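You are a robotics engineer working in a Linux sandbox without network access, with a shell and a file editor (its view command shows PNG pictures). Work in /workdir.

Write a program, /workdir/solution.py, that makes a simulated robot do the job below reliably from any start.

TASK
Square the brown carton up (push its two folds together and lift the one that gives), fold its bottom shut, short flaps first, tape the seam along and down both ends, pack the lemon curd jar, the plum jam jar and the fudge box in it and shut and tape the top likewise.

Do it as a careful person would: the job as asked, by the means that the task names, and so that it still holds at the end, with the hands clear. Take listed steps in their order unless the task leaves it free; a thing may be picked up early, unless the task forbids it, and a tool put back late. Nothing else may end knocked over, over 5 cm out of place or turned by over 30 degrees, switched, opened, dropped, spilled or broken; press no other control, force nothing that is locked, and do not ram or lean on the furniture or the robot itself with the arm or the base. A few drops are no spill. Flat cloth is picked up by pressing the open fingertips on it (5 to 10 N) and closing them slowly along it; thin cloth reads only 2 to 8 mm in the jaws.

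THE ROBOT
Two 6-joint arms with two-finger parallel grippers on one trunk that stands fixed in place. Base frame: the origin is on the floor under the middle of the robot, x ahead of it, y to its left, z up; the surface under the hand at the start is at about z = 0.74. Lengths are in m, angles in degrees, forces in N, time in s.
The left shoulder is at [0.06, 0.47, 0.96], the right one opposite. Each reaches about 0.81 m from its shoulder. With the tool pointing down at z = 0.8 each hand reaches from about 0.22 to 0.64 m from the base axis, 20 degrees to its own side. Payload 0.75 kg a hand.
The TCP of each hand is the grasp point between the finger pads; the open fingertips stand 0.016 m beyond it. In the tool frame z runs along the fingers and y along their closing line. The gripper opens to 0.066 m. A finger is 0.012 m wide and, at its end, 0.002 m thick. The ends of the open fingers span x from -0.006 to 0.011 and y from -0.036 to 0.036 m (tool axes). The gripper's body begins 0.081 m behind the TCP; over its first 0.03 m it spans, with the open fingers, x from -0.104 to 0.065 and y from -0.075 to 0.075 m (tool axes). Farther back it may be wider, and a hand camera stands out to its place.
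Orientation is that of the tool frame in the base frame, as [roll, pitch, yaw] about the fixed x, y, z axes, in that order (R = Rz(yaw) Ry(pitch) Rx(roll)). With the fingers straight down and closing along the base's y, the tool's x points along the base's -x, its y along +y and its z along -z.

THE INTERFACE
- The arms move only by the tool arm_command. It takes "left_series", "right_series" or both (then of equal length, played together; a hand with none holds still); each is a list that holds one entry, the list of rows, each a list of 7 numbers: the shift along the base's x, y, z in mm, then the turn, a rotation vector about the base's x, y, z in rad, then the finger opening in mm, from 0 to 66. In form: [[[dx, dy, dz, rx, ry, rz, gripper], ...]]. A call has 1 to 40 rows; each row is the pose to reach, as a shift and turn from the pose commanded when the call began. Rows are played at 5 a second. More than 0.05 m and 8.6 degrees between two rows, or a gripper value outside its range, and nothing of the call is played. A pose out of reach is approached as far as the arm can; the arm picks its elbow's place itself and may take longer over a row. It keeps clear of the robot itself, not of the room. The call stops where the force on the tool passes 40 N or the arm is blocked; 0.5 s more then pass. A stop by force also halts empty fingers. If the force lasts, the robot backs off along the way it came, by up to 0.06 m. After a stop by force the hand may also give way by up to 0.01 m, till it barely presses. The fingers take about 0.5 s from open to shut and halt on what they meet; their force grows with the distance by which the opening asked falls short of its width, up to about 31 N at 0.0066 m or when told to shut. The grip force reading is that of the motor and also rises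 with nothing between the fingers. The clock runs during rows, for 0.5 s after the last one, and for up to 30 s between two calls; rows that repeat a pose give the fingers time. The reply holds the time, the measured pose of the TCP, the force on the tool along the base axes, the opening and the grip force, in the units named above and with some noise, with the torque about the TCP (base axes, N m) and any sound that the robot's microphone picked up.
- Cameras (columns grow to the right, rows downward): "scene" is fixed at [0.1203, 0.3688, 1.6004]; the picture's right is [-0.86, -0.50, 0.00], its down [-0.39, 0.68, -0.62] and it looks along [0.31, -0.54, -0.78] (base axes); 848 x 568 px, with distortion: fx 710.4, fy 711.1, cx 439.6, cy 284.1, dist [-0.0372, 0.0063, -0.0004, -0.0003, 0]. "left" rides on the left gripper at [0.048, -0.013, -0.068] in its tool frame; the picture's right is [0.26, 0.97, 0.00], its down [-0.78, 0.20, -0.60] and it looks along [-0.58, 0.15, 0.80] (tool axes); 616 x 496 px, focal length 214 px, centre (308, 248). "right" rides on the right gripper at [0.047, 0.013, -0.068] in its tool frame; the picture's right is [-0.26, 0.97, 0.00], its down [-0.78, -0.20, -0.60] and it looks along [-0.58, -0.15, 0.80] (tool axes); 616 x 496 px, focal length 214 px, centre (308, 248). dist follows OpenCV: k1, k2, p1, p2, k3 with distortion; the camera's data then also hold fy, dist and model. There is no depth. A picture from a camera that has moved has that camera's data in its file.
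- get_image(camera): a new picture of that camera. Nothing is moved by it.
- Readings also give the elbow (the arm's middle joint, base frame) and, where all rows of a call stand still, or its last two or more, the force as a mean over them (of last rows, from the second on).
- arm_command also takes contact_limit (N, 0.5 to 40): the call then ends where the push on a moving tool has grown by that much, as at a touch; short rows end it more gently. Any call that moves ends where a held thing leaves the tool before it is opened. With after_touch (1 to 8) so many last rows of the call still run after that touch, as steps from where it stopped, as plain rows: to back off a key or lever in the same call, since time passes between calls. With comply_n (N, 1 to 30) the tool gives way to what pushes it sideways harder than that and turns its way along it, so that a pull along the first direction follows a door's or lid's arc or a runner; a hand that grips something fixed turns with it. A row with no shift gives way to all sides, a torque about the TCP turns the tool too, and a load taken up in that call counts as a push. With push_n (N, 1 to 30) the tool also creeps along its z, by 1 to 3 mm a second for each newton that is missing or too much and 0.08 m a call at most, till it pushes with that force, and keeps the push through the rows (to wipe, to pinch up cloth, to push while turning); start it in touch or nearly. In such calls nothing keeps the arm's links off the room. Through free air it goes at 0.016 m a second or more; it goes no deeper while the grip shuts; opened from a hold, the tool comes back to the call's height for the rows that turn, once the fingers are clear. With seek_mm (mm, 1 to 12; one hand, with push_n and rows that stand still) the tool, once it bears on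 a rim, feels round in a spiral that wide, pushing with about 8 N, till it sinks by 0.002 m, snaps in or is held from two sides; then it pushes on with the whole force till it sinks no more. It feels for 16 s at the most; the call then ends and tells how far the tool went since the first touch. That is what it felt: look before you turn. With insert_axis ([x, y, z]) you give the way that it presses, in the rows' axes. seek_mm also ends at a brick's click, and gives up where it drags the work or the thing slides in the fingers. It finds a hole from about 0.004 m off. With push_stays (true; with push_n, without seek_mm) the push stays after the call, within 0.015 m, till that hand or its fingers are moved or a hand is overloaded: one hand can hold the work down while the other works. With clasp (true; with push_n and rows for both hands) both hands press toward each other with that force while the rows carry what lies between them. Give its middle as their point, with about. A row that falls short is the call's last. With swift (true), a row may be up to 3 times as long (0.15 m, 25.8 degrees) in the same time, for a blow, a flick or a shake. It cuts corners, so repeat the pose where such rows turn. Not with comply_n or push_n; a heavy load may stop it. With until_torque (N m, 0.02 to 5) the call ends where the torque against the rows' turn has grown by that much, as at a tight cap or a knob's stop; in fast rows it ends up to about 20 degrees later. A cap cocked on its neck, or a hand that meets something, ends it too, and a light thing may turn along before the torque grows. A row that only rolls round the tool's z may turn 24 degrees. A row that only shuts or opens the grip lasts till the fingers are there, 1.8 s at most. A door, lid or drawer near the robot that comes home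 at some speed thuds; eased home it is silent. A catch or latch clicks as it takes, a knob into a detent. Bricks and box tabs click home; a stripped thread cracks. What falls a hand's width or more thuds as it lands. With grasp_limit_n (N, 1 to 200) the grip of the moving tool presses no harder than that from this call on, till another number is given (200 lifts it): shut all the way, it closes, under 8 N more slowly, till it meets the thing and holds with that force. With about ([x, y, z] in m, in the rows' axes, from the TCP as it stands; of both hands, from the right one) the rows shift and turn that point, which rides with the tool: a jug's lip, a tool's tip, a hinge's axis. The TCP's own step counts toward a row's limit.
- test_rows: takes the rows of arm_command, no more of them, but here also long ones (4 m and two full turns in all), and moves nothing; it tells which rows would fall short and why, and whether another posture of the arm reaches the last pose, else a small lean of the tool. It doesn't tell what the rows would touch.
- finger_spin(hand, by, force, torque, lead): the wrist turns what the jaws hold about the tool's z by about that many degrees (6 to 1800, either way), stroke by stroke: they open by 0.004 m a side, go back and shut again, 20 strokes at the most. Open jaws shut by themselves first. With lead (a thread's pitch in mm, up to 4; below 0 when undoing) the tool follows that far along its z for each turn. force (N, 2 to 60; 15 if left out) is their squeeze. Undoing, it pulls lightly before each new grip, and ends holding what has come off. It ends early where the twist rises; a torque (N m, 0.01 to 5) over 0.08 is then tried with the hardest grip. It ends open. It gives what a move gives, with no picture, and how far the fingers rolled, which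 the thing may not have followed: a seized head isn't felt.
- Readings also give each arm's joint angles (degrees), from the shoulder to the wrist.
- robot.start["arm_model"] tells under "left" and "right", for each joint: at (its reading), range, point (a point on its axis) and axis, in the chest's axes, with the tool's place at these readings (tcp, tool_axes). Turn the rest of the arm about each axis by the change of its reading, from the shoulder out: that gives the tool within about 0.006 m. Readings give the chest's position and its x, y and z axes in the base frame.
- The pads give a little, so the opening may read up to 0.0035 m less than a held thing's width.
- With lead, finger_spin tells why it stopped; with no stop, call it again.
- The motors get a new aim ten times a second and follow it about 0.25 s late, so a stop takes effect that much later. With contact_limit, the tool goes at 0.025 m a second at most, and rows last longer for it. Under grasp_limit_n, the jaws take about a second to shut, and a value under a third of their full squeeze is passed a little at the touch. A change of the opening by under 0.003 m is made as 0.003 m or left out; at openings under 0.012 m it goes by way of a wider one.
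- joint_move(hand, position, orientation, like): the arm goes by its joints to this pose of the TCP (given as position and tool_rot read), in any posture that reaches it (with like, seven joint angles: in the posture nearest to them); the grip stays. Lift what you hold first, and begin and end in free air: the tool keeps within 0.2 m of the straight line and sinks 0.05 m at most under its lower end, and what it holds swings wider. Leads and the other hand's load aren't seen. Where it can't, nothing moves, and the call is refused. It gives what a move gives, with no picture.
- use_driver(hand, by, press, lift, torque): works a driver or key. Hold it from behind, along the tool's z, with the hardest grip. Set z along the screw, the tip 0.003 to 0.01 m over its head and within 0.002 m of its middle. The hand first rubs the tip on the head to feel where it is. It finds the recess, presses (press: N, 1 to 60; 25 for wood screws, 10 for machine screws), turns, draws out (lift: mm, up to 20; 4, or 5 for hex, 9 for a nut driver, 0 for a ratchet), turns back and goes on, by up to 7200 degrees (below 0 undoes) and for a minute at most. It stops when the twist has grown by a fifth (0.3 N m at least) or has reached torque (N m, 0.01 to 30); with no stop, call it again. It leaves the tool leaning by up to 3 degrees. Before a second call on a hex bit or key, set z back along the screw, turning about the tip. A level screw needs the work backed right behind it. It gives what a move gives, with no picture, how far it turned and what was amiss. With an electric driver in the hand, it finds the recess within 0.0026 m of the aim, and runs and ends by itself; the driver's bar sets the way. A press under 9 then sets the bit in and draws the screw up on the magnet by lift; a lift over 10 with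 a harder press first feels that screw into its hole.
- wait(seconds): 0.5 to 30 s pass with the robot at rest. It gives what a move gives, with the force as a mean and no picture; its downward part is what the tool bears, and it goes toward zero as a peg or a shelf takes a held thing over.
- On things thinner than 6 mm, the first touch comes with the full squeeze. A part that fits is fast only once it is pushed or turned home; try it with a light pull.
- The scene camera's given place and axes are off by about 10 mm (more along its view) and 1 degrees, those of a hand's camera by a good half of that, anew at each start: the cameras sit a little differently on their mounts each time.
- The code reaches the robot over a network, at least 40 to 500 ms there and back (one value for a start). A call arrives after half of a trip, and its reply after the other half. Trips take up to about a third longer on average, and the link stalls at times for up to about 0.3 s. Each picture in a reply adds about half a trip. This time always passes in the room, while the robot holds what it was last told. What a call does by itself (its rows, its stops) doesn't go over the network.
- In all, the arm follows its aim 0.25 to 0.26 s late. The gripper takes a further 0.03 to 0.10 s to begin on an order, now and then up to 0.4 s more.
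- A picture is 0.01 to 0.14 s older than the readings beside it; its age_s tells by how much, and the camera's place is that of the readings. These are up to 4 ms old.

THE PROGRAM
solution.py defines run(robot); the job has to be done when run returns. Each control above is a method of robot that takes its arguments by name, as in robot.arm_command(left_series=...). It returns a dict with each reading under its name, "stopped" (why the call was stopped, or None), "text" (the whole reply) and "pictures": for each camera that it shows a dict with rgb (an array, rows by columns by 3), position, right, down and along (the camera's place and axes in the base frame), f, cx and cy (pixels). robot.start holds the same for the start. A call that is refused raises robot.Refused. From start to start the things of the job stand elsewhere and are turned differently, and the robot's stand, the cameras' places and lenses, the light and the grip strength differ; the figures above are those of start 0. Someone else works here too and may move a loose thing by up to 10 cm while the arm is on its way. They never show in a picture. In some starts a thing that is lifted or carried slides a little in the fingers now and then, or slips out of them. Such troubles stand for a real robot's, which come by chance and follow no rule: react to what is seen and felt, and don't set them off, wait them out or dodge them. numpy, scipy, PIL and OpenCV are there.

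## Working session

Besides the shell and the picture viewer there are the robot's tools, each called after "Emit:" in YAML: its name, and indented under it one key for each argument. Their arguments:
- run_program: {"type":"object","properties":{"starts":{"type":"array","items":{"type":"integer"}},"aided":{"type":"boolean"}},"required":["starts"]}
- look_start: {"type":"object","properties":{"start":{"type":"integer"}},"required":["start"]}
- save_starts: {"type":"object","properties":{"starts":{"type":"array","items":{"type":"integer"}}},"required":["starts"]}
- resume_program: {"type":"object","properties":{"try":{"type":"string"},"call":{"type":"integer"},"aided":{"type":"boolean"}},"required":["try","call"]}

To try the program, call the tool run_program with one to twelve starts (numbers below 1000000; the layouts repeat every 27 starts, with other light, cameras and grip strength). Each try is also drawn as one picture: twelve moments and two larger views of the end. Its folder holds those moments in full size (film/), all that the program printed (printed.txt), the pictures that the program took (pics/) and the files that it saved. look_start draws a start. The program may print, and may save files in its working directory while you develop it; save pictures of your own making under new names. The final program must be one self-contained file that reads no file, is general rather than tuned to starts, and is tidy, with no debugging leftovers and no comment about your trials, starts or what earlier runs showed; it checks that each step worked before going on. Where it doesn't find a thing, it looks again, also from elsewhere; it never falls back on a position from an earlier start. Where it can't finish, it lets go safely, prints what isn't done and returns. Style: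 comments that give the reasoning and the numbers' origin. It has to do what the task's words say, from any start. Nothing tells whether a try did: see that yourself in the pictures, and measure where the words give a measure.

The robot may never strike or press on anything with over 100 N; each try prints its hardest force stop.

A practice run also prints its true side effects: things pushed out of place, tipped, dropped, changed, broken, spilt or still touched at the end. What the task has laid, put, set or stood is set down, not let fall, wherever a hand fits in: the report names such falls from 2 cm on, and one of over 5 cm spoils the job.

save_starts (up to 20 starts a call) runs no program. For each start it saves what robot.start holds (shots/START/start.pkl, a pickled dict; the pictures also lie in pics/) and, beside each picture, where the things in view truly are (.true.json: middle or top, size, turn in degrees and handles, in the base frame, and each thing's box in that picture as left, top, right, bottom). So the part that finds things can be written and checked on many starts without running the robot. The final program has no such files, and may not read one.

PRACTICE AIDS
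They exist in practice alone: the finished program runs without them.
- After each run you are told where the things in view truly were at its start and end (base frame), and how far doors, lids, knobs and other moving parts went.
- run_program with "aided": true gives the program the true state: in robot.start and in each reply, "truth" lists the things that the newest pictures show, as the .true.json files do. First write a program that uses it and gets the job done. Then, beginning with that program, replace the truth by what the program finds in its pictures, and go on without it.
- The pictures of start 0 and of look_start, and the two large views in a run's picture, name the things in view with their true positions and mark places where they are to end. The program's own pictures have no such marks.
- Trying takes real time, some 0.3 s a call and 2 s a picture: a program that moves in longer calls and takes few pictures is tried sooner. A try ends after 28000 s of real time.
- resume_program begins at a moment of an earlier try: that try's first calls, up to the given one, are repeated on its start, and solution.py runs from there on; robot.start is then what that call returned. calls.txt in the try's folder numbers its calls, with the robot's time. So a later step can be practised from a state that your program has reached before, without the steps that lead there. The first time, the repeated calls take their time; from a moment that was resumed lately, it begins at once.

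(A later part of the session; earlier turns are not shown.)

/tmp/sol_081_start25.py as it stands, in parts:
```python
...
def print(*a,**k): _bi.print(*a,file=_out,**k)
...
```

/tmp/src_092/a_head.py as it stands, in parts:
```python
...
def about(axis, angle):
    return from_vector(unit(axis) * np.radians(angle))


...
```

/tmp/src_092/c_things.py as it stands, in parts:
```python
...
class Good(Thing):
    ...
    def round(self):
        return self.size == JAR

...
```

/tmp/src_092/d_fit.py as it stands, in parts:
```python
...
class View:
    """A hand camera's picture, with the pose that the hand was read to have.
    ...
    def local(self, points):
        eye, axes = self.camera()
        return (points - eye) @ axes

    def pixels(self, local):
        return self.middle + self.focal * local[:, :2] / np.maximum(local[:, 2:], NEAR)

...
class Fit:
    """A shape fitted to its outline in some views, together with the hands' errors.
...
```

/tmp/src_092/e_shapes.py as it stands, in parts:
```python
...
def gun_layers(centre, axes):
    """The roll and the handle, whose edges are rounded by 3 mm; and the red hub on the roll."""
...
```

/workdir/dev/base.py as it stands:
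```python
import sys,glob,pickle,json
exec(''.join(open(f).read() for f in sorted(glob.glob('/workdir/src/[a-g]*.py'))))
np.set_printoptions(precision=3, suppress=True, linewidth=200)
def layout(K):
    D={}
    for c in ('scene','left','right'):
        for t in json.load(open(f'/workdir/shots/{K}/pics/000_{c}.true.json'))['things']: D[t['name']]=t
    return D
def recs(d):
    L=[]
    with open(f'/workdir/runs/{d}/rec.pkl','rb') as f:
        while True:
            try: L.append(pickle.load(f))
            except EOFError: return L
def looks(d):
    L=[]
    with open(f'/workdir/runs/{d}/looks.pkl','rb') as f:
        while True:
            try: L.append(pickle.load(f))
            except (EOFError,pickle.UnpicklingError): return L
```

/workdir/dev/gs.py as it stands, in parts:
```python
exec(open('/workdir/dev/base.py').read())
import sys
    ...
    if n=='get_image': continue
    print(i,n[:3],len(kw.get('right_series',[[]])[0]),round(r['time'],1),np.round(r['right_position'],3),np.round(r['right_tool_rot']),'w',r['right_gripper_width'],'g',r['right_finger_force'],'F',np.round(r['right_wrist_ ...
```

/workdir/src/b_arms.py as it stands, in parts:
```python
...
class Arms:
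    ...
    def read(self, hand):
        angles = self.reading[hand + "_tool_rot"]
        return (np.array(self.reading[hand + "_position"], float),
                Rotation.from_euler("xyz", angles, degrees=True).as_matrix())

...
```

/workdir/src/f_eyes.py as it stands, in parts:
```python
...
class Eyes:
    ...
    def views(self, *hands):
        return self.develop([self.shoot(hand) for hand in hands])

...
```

```bash
cd /workdir; cat src/d_fit.py
```

```text
# ---------------------------------------------------------------- fitting shapes to pictures

# How much a pixel looks like a thing, from 0 to 1, given r = log(red / green) and
# y = log(green / blue) less those of the table. The things' own (r, y) are noted beside them.
COLOURS = {
    "card": lambda r, y: np.where((r > 0.36) | (r < -0.1) | (y > 3 * np.abs(r) + 0.12) | (y < r - 0.15),
                                  np.nan, (r + y / 2 - 0.1) / 0.2),    # 0.19, 0.25; the rest may hide it
    "tape": lambda r, y: np.minimum((r + y / 4 - 0.28) / 0.22, y / 0.3),                    # 0.40, 0.85
    "gun": lambda r, y: (r + y / 4 - 0.22) / 0.2,                                           # tape, or red
    "red": lambda r, y: (r - y / 2 - 0.25) / 0.3,                                           # 1.05, 0.10
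    "gold": lambda r, y: np.minimum((y - 2.3 * np.abs(r)) / 0.3, (y - 0.15) / 0.4),         # 0.22, 0.90
    "jar": lambda r, y: np.maximum(COLOURS["gold"](r, y), (r - y - 0.04) / 0.15),           # gold, or 1.07, -0.67
    "teal": lambda r, y: (-r - 0.04) / 0.14,                                                # -0.23, 0.02
}
NEAR = 0.01    # shapes are cut off this far in front of the lens


class View:
    """A hand camera's picture, with the pose that the hand was read to have.

    `pose` is where the hand is reckoned to be. The columns of `joint_slack` are the likely ways,
    as shift and turn, in which the joints' offsets put it off that; `slack` is how far it may
    be off beyond those, in m and rad.
    """

    def __init__(self, hand, picture, read, mount, white):
        self.hand, self.read, self.mount = hand, read, mount
        self.pose, self.joint_slack, self.slack = read, 0, (0, 0)
        self.focal, self.middle = picture["f"], np.array([picture["cx"], picture["cy"]]) - 0.5
        self.rgb = picture["rgb"].astype(np.float32)
        log = np.log(cv2.GaussianBlur(self.rgb, (0, 0), 0.8) + 4) - np.log(white + 4).astype(np.float32)
        self.r, self.y, self.light = log[..., 0] - log[..., 1], log[..., 1] - log[..., 2], np.exp(log[..., 0])
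        self.fields = {}

    def field(self, colour):
        """How much each pixel has a colour. It is NaN on the dark grey robot, which may hide a
        thing, and wherever it is too dark to tell."""
        if colour == "light":
            return self.light
        if colour == "dark":
            return np.clip((0.62 - self.light) / 0.25, 0, 1)
        if colour not in self.fields:
            grey = np.hypot(self.r, self.y) < 0.25
            self.fields[colour] = np.where(self.light < np.where(grey, 0.36, 0.12), 0 if colour == "tape" else np.nan,
                                           np.clip(COLOURS[colour](self.r, self.y), 0, 1)).astype(np.float32)
        return self.fields[colour]

    def ignore(self, part):
        """Blanks out what a convex part, given in tool axes, hides."""
        pixels = self.pixels((part - self.mount[0]) @ self.mount[1])
        cv2.fillConvexPoly(self.light, cv2.convexHull(pixels.astype(np.int32)), 0)

    def camera(self):
        p, R = self.pose
        return p + R @ self.mount[0], R @ self.mount[1]

    def local(self, points):
        eye, axes = self.camera()
        return (points - eye) @ axes

    def pixels(self, local):
        return self.middle + self.focal * local[:, :2] / np.maximum(local[:, 2:], NEAR)

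    def shows(self, colour, points):
        """How much each point has a colour in the picture; NaN where that cannot be seen."""
        local = self.local(points)
        return np.where(local[:, 2] > NEAR, self.sample(self.field(colour), self.pixels(local)[None])[0], np.nan)

    def ribs(self, jar, end):
        """How much one end of a lying jar looks like its lid, which is golden and, unlike lemon
        curd, uneven in brightness round its side."""
        arc = np.array([cosd(angle) * Z + sind(angle) * jar.n for angle in range(-40, 41, 2)]) * JAR[0] / 2
        points = jar.centre + end * 0.027 * jar.u + arc
        return np.nansum(self.shows("gold", points[1:]) * np.abs(np.diff(np.log(self.shows("light", points) + 0.1))))

    @staticmethod
    def sample(image, pixels):
        return cv2.remap(image, pixels.astype(np.float32), None, cv2.INTER_LINEAR, borderValue=(np.nan,) * 3)

    def outline(self, parts, shown):
        """Points on the outline of convex parts, where it belongs to the first `shown` of them:
        each as a mix of all their corners, and with its outward direction in the picture."""
        corners = self.local(np.vstack(parts))
        every, covered = np.eye(len(corners)), np.zeros(self.rgb.shape[:2], np.float32)
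        mixes, normals, first = [every[:0]], [np.zeros((0, 2))], 0
        for number, part in enumerate(parts):
            mix, first = every[first:first + len(part)], first + len(part)
            depth = mix @ corners[:, 2]
            i, j = np.nonzero((depth > NEAR)[:, None] & (depth <= NEAR))
            cut = ((depth[i] - NEAR) / (depth[i] - depth[j]))[:, None]
            mix = np.vstack([mix[depth > NEAR], (1 - cut) * mix[i] + cut * mix[j]])
            if len(mix) < 3:
                continue
            pixels = self.pixels(mix @ corners)
            hull = cv2.convexHull(pixels.astype(np.float32), returnPoints=False)[:, 0]
            cv2.fillConvexPoly(covered, np.round(16 * pixels[hull]).astype(np.int32), 1, shift=4)
            for a, b in zip(hull, np.roll(hull, -1)) if number < shown else ():
                # A point every 3 mm or so, and closer on what is right before the lens.
                step = np.clip(0.04 * (mix[[a, b]] @ corners[:, 2]).max(), 0.001, 0.003)
                count = int(np.linalg.norm((mix[b] - mix[a]) @ corners) / step) + 1
                mixes.append(mix[a] + ((np.arange(count) + 0.5) / count)[:, None] * (mix[b] - mix[a]))
                normals.append(np.tile(unit((pixels[b] - pixels[a])[::-1] * (1, -1)), (count, 1)))
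        mixes, normals = np.vstack(mixes), np.vstack(normals)
        if not len(mixes):
            return mixes, normals
        pixels = self.pixels(mixes @ corners)
        outer = (self.sample(covered, pixels[:, None] + np.array([[2.0], [4.0]]) * normals[:, None]) < 0.5).all(axis=1)
        return mixes[outer], normals[outer]

    def edges(self, colour, pixels, normals, reach):
        """How far along its normal from each pixel the colour ends, if within reach; else NaN.
        Also tells where both sides of the pixel can be seen at all."""
        window = int(np.clip(reach / 4, 2, 6))
        steps = np.arange(-reach - window - 1, reach + window + 2)
        line = pixels[:, None] + steps[:, None] * normals[:, None]
        runs = sliding_window_view(self.sample(self.field(colour), line), window, axis=1).mean(axis=2)
        drop = runs[:, :2 * reach + 1] - runs[:, -2 * reach - 1:]
        offsets = np.arange(-reach, reach + 1)
        best = (np.nan_to_num(drop) - 0.3 * np.abs(offsets) / reach).argmax(axis=1)
        rows = np.arange(len(best))
        # The colour scales are not linear, so the exact place is where the raw picture is steepest.
        steep = np.nan_to_num(np.diff(self.sample(self.rgb, line), axis=1) ** 2).sum(axis=2) + 1
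        around = np.arange(-2, 2)
        weight = steep[rows[:, None], (best + window + 1)[:, None] + around]
        place = offsets[best] + weight @ (around + 0.5) / weight.sum(axis=1)
        return np.where(np.nan_to_num(drop[rows, best]) > 0.35, place, np.nan), np.isfinite(drop[:, reach])


class Fit:
    """A shape fitted to its outline in some views, together with the hands' errors.

    `shape(values)` gives layers, each as a colour, convex parts of that colour, and parts that
    may hide them. `spread` says how far each value may be from its guess. The outline is first
    sought within `reach` pixels.
    """

    def __init__(self, shape, guess, spread, views, reach):
        self.views = views = [copy.copy(view) for view in views]
        guess, spread, starts = np.array(guess, float), np.array(spread, float), [view.pose for view in views]
        # The unknowns, in units of their spreads: the values, both arms' joint offsets, and
        # what is left of each view's error.
        count, size = len(guess), len(guess) + 12 + 6 * len(views)
        slacks = np.zeros((len(views), 6, size))
        for i, view in enumerate(views):
            slacks[i, :, count:count + 12] = view.joint_slack
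            slacks[i, :, count + 12 + 6 * i:count + 18 + 6 * i] = np.diag(np.repeat(view.slack, 3))
        state = np.zeros(size)
        for reach in [max(3, int(reach * 0.7 ** max(0, i - 1))) for i in range(4 + int(2 * np.log(reach)))]:
            layers = shape(guess + spread * state[:count])
            changed = [shape(guess + spread * state[:count] + 0.01 * change) for change in np.diag(spread)]
            found, self.tally = [np.zeros((0, size + 2))], np.zeros((len(views), 2), int)
            for k, (colour, parts, hiding) in enumerate(layers):
                corners = np.vstack(parts + hiding)
                moves = np.array([np.vstack(other[k][1] + other[k][2]) - corners for other in changed]) / 0.01
                for view, slack, tally in zip(views, slacks, self.tally):
                    found.append(self.compare(view, slack, tally, colour, parts, hiding, moves, reach))
            found = np.vstack(found)
            rows, misses, noises, step = found[:, :-2], found[:, -2], found[:, -1], np.zeros(size)
            for share in (2, 1, 0.5, 0.3, 0.2):    # points that do not follow the others lose their say
                weight = 1 / (noises ** 2 + reach ** 2 / 10) / (1 + ((misses - rows @ step) / (1 + share * reach)) ** 2) ** 2
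                covariance = np.linalg.inv(rows.T * weight @ rows + np.eye(size))
                step = covariance @ (rows.T * weight @ misses - state)
            state += step
            for view, (p, R), off in zip(views, starts, slacks @ state):
                view.pose = p + off[:3], from_vector(off[3:]) @ R
        self.values, self.doubt = guess + spread * state[:count], spread * np.sqrt(np.diag(covariance)[:count])
        self.joints = state[count:count + 12], covariance[count:count + 12, count:count + 12]
        self.confirmed, plain = self.tally.sum(axis=0)
        # The score is the share of the outline that was confirmed, less something for how far the
        # unknowns had to go: each view accounts for about 4 of that surprise. The 10 keeps a few
        # chance points from making a match.
        self.surprise = state @ state
        self.score = self.confirmed / (plain + 10) - (self.surprise / (20 + 25 * len(views))) ** 2

    @staticmethod
    def compare(view, slack, tally, colour, parts, hiding, moves, reach):
        """For each point of the outline that has an edge near it: how the unknowns move it along
        its normal, how far off the edge is, and the noise of that, all in pixels. Adds to the
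        tally how many points were confirmed, and how many were in plain sight."""
        mixes, normals = view.outline(parts + hiding, len(parts))
        if not len(mixes):
            return np.zeros((0, slack.shape[1] + 2))
        points = mixes @ np.vstack(parts + hiding)
        local = view.local(points)
        miss, plain = view.edges(colour, view.pixels(local), normals, reach)
        found, scale = np.isfinite(miss), view.focal / local[:, 2]
        close = np.nan_to_num(np.abs(miss), nan=99) < 2 + 0.001 * scale
        tally += close.sum(), (close | plain).sum()
        slope = np.c_[normals, -(normals * local[:, :2]).sum(axis=1) / local[:, 2]] * scale[:, None] @ view.camera()[1].T
        rows = -np.c_[slope, np.cross(points - view.pose[0], slope)] @ slack
        rows[:, :len(moves)] = ((mixes @ moves) * slope).sum(axis=2).T
        # Half a pixel and half a millimetre, but as if an outline held only 20 such findings,
        # since neighbouring points share their faults.
        noise = (0.5 + 0.0005 * scale) * np.sqrt(max(1, found.sum() / 20))
        return np.c_[rows, miss, noise][found]


def search(shape, guess, views, radius, turn):
    """Rough places for a shape whose first values are x, y and yaw, within a radius and a turn
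    of the guess: those where the most of it falls on its colours. Yields the best first."""
    layers, middle = shape(guess), level(guess)
    step = max(0.008, np.ptp(np.vstack(layers[0][1]), axis=0).max() / 20)
    xy = np.mgrid[-radius:radius:step, -radius:radius:step, 0:1].reshape(3, -1).T
    yaws = np.arange(-(turn // 10), turn // 10 + 1) * 10
    scores = np.zeros((len(yaws), len(xy)))
    for colour, parts, _ in layers:
        inner = np.vstack([part.mean(axis=0) + f * (part[::len(part) // 8] - part.mean(axis=0))[:8]
                           for part in parts for f in (0.5, 0.9)])
        for view in views:
            for score, yaw in zip(scores, yaws):
                points = middle + xy[:, None] + (inner - middle) @ about(Z, yaw).T
                pixels = view.pixels(view.local(points.reshape(-1, 3))).reshape(len(xy), -1, 2)
                score += np.nan_to_num(view.sample(view.field(colour), pixels)).mean(axis=1)
    while scores.max() > 0.1:
        k, i = np.unravel_index(scores.argmax(), scores.shape)
        yield np.r_[guess[:2] + xy[i, :2], guess[2] + yaws[k], guess[3:]]
        scores[np.ix_(np.abs(yaws - yaws[k]) < 25, np.linalg.norm(xy - xy[i], axis=1) < 0.04)] = 0
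```

```bash
cd /workdir; cat dev/mont.py; ls runs/094_start56/pics | grep right.png | tail -12 | tr '\n' ' '; ls runs/094_start63/pics | grep right.png | tail -6 | tr '\n' ' '; python3 - <<'EOF'
import cv2,glob,numpy as np
rows=[]
for s in (56,63):
    fs=sorted(glob.glob(f'/workdir/runs/094_start{s}/pics/*right.png'))[-9:]
    ims=[cv2.imread(f) for f in (fs[0],fs[1],fs[2])]
    rows.append(np.hstack(ims))
cv2.imwrite('/workdir/v/m.png',np.vstack(rows))
EOF
```

```text
import sys,cv2,numpy as np
def mont(files,out,cols=3,scale=1.0,crop=None,labels=None):
    ims=[]
    for i,f in enumerate(files):
        im=cv2.imread(f) if isinstance(f,str) else f
        if crop: im=im[crop[1]:crop[3],crop[0]:crop[2]]
        im=cv2.resize(im,None,fx=scale,fy=scale,interpolation=cv2.INTER_AREA if scale<1 else cv2.INTER_CUBIC)
        t=labels[i] if labels else (f[-24:] if isinstance(f,str) else str(i))
        cv2.putText(im,t,(4,16),0,0.5,(0,255,255),1)
        ims.append(im)
    h=max(i.shape[0] for i in ims);w=max(i.shape[1] for i in ims)
    rows=(len(ims)+cols-1)//cols
    o=np.zeros((rows*h,cols*w,3),np.uint8)
    for i,im in enumerate(ims):
        o[i//cols*h:i//cols*h+im.shape[0],i%cols*w:i%cols*w+im.shape[1]]=im
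    cv2.imwrite(out,o)
if __name__=='__main__':
    out=sys.argv[1];cols=int(sys.argv[2]);sc=float(sys.argv[3])
    mont(sys.argv[4:],out,cols,sc)
561_right.png 564_right.png 567_right.png 571_right.png 574_right.png 577_right.png 580_right.png 583_right.png 586_right.png 589_right.png 592_right.png 595_right.png 550_right.png 553_right.png 556_right.png 559_right.png 562_right.png 565_right.png 
```

View /workdir/v/m.png

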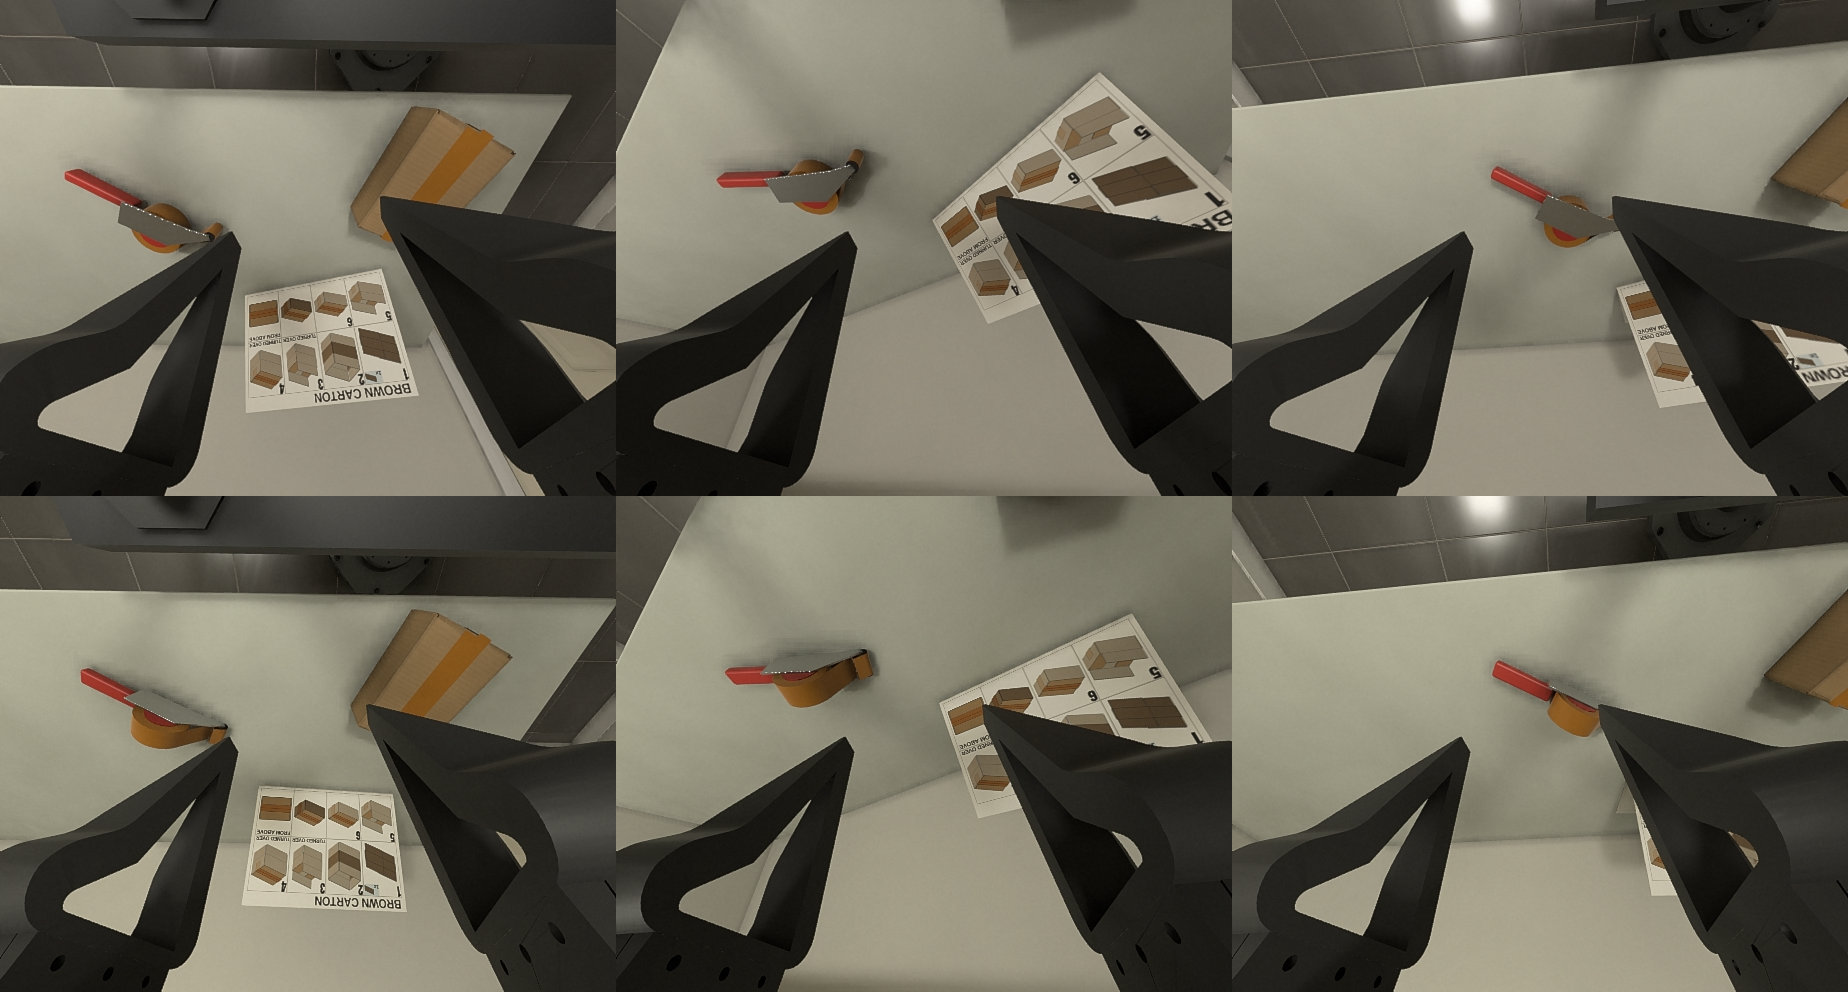

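```bash
cd /workdir; cat > dev/gv.py <<'EOF'
exec(open('/workdir/dev/base.py').read())
def pview(f):
    J=json.load(open(f[:-4]+'.json')); rgb=cv2.imread(f)[:,:,::-1].copy(); J['rgb']=rgb
    px=rgb.reshape(-1,3).astype(np.float32); white=np.median(px[px[:,1]>=np.percentile(px[:,1],60)],axis=0)
    v=View('right',J,(np.array(J['position']),np.column_stack([J[k] for k in('right','down','along')])),(0*Z,np.eye(3)),white); v.slack=(0.008,0.05); return v
def wire(view,parts,scale=4,half=110,col=(0,255,0),at=None):
    c=view.pixels(view.local(np.vstack(parts) if at is None else at[None])).mean(0); x0,y0=np.round(c-(half,half*0.7)).astype(int)
    M=np.array([[scale,0,-scale*x0],[0,scale,-scale*y0]],float)
    im=cv2.warpAffine(np.clip(view.rgb[:,:,::-1]*1.3,0,255).astype(np.uint8),M,(2*half*scale,int(1.4*half*scale)),flags=cv2.INTER_CUBIC)
    for p in parts:
        px=(view.pixels(view.local(p))-(x0,y0))*scale
        cv2.polylines(im,[cv2.convexHull(np.round(px).astype(np.int32))],True,col,1,cv2.LINE_AA)
    return im
def ortho(view,centre,axes,z,res=0.0004):
    xs=np.arange(-0.17,0.17,res); ys=np.arange(0.08,-0.08,-res); G=np.stack(np.meshgrid(xs,ys),-1).reshape(-1,2)
    P=centre+np.c_[G,np.full(len(G),z)]@axes.T; px=view.pixels(view.local(P)).reshape(len(ys),len(xs),2).astype(np.float32)
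    im=cv2.remap(np.clip(view.rgb[:,:,::-1]*1.3,0,255).astype(np.uint8),px,None,cv2.INTER_CUBIC)
    for x in np.arange(-0.16,0.17,0.02): cv2.line(im,(int((x+0.17)/res),0),(int((x+0.17)/res),len(ys)),(255,128,0) if abs(x)>1e-6 else (0,0,255),1); cv2.putText(im,f'{x*1000:.0f}',(int((x+0.17)/res)+2,10),0,0.35,(0,0,0))
    for y in np.arange(-0.06,0.07,0.02): cv2.line(im,(0,int((0.08-y)/res)),(len(xs),int((0.08-y)/res)),(255,128,0) if abs(y)>1e-6 else (0,0,255),1); cv2.putText(im,f'{y*1000:.0f}',(0,int((0.08-y)/res)-2),0,0.35,(0,0,0))
    return im
EOF
python3 - <<'EOF'
exec(open('/workdir/dev/gv.py').read())
fs=sorted(glob.glob('/workdir/runs/094_start56/pics/*right.png'))[-9:]
ims=[]
for f in (fs[0],fs[1],fs[5],fs[4]):
    v=pview(f); c=np.array([0.465,-0.669,0.767]); A=about(Z,58)@about(X,180)
    sh=lambda val:gun_layers(c,A)[:1]
    fit=max((Fit(sh,[0],[1],[v],r) for r in (14,30,60)),key=lambda f:f.score); print(fit.score); v=fit.views[0]
    ims.append(ortho(v,c,A,-0.029))
cv2.imwrite('/workdir/v/m.png',np.vstack([np.hstack(ims[:2]),np.hstack(ims[2:])]))
EOF
```

```text
0.8048153313795853
0.8236240292967801
0.7906798944151497
0.8172659390852745
```

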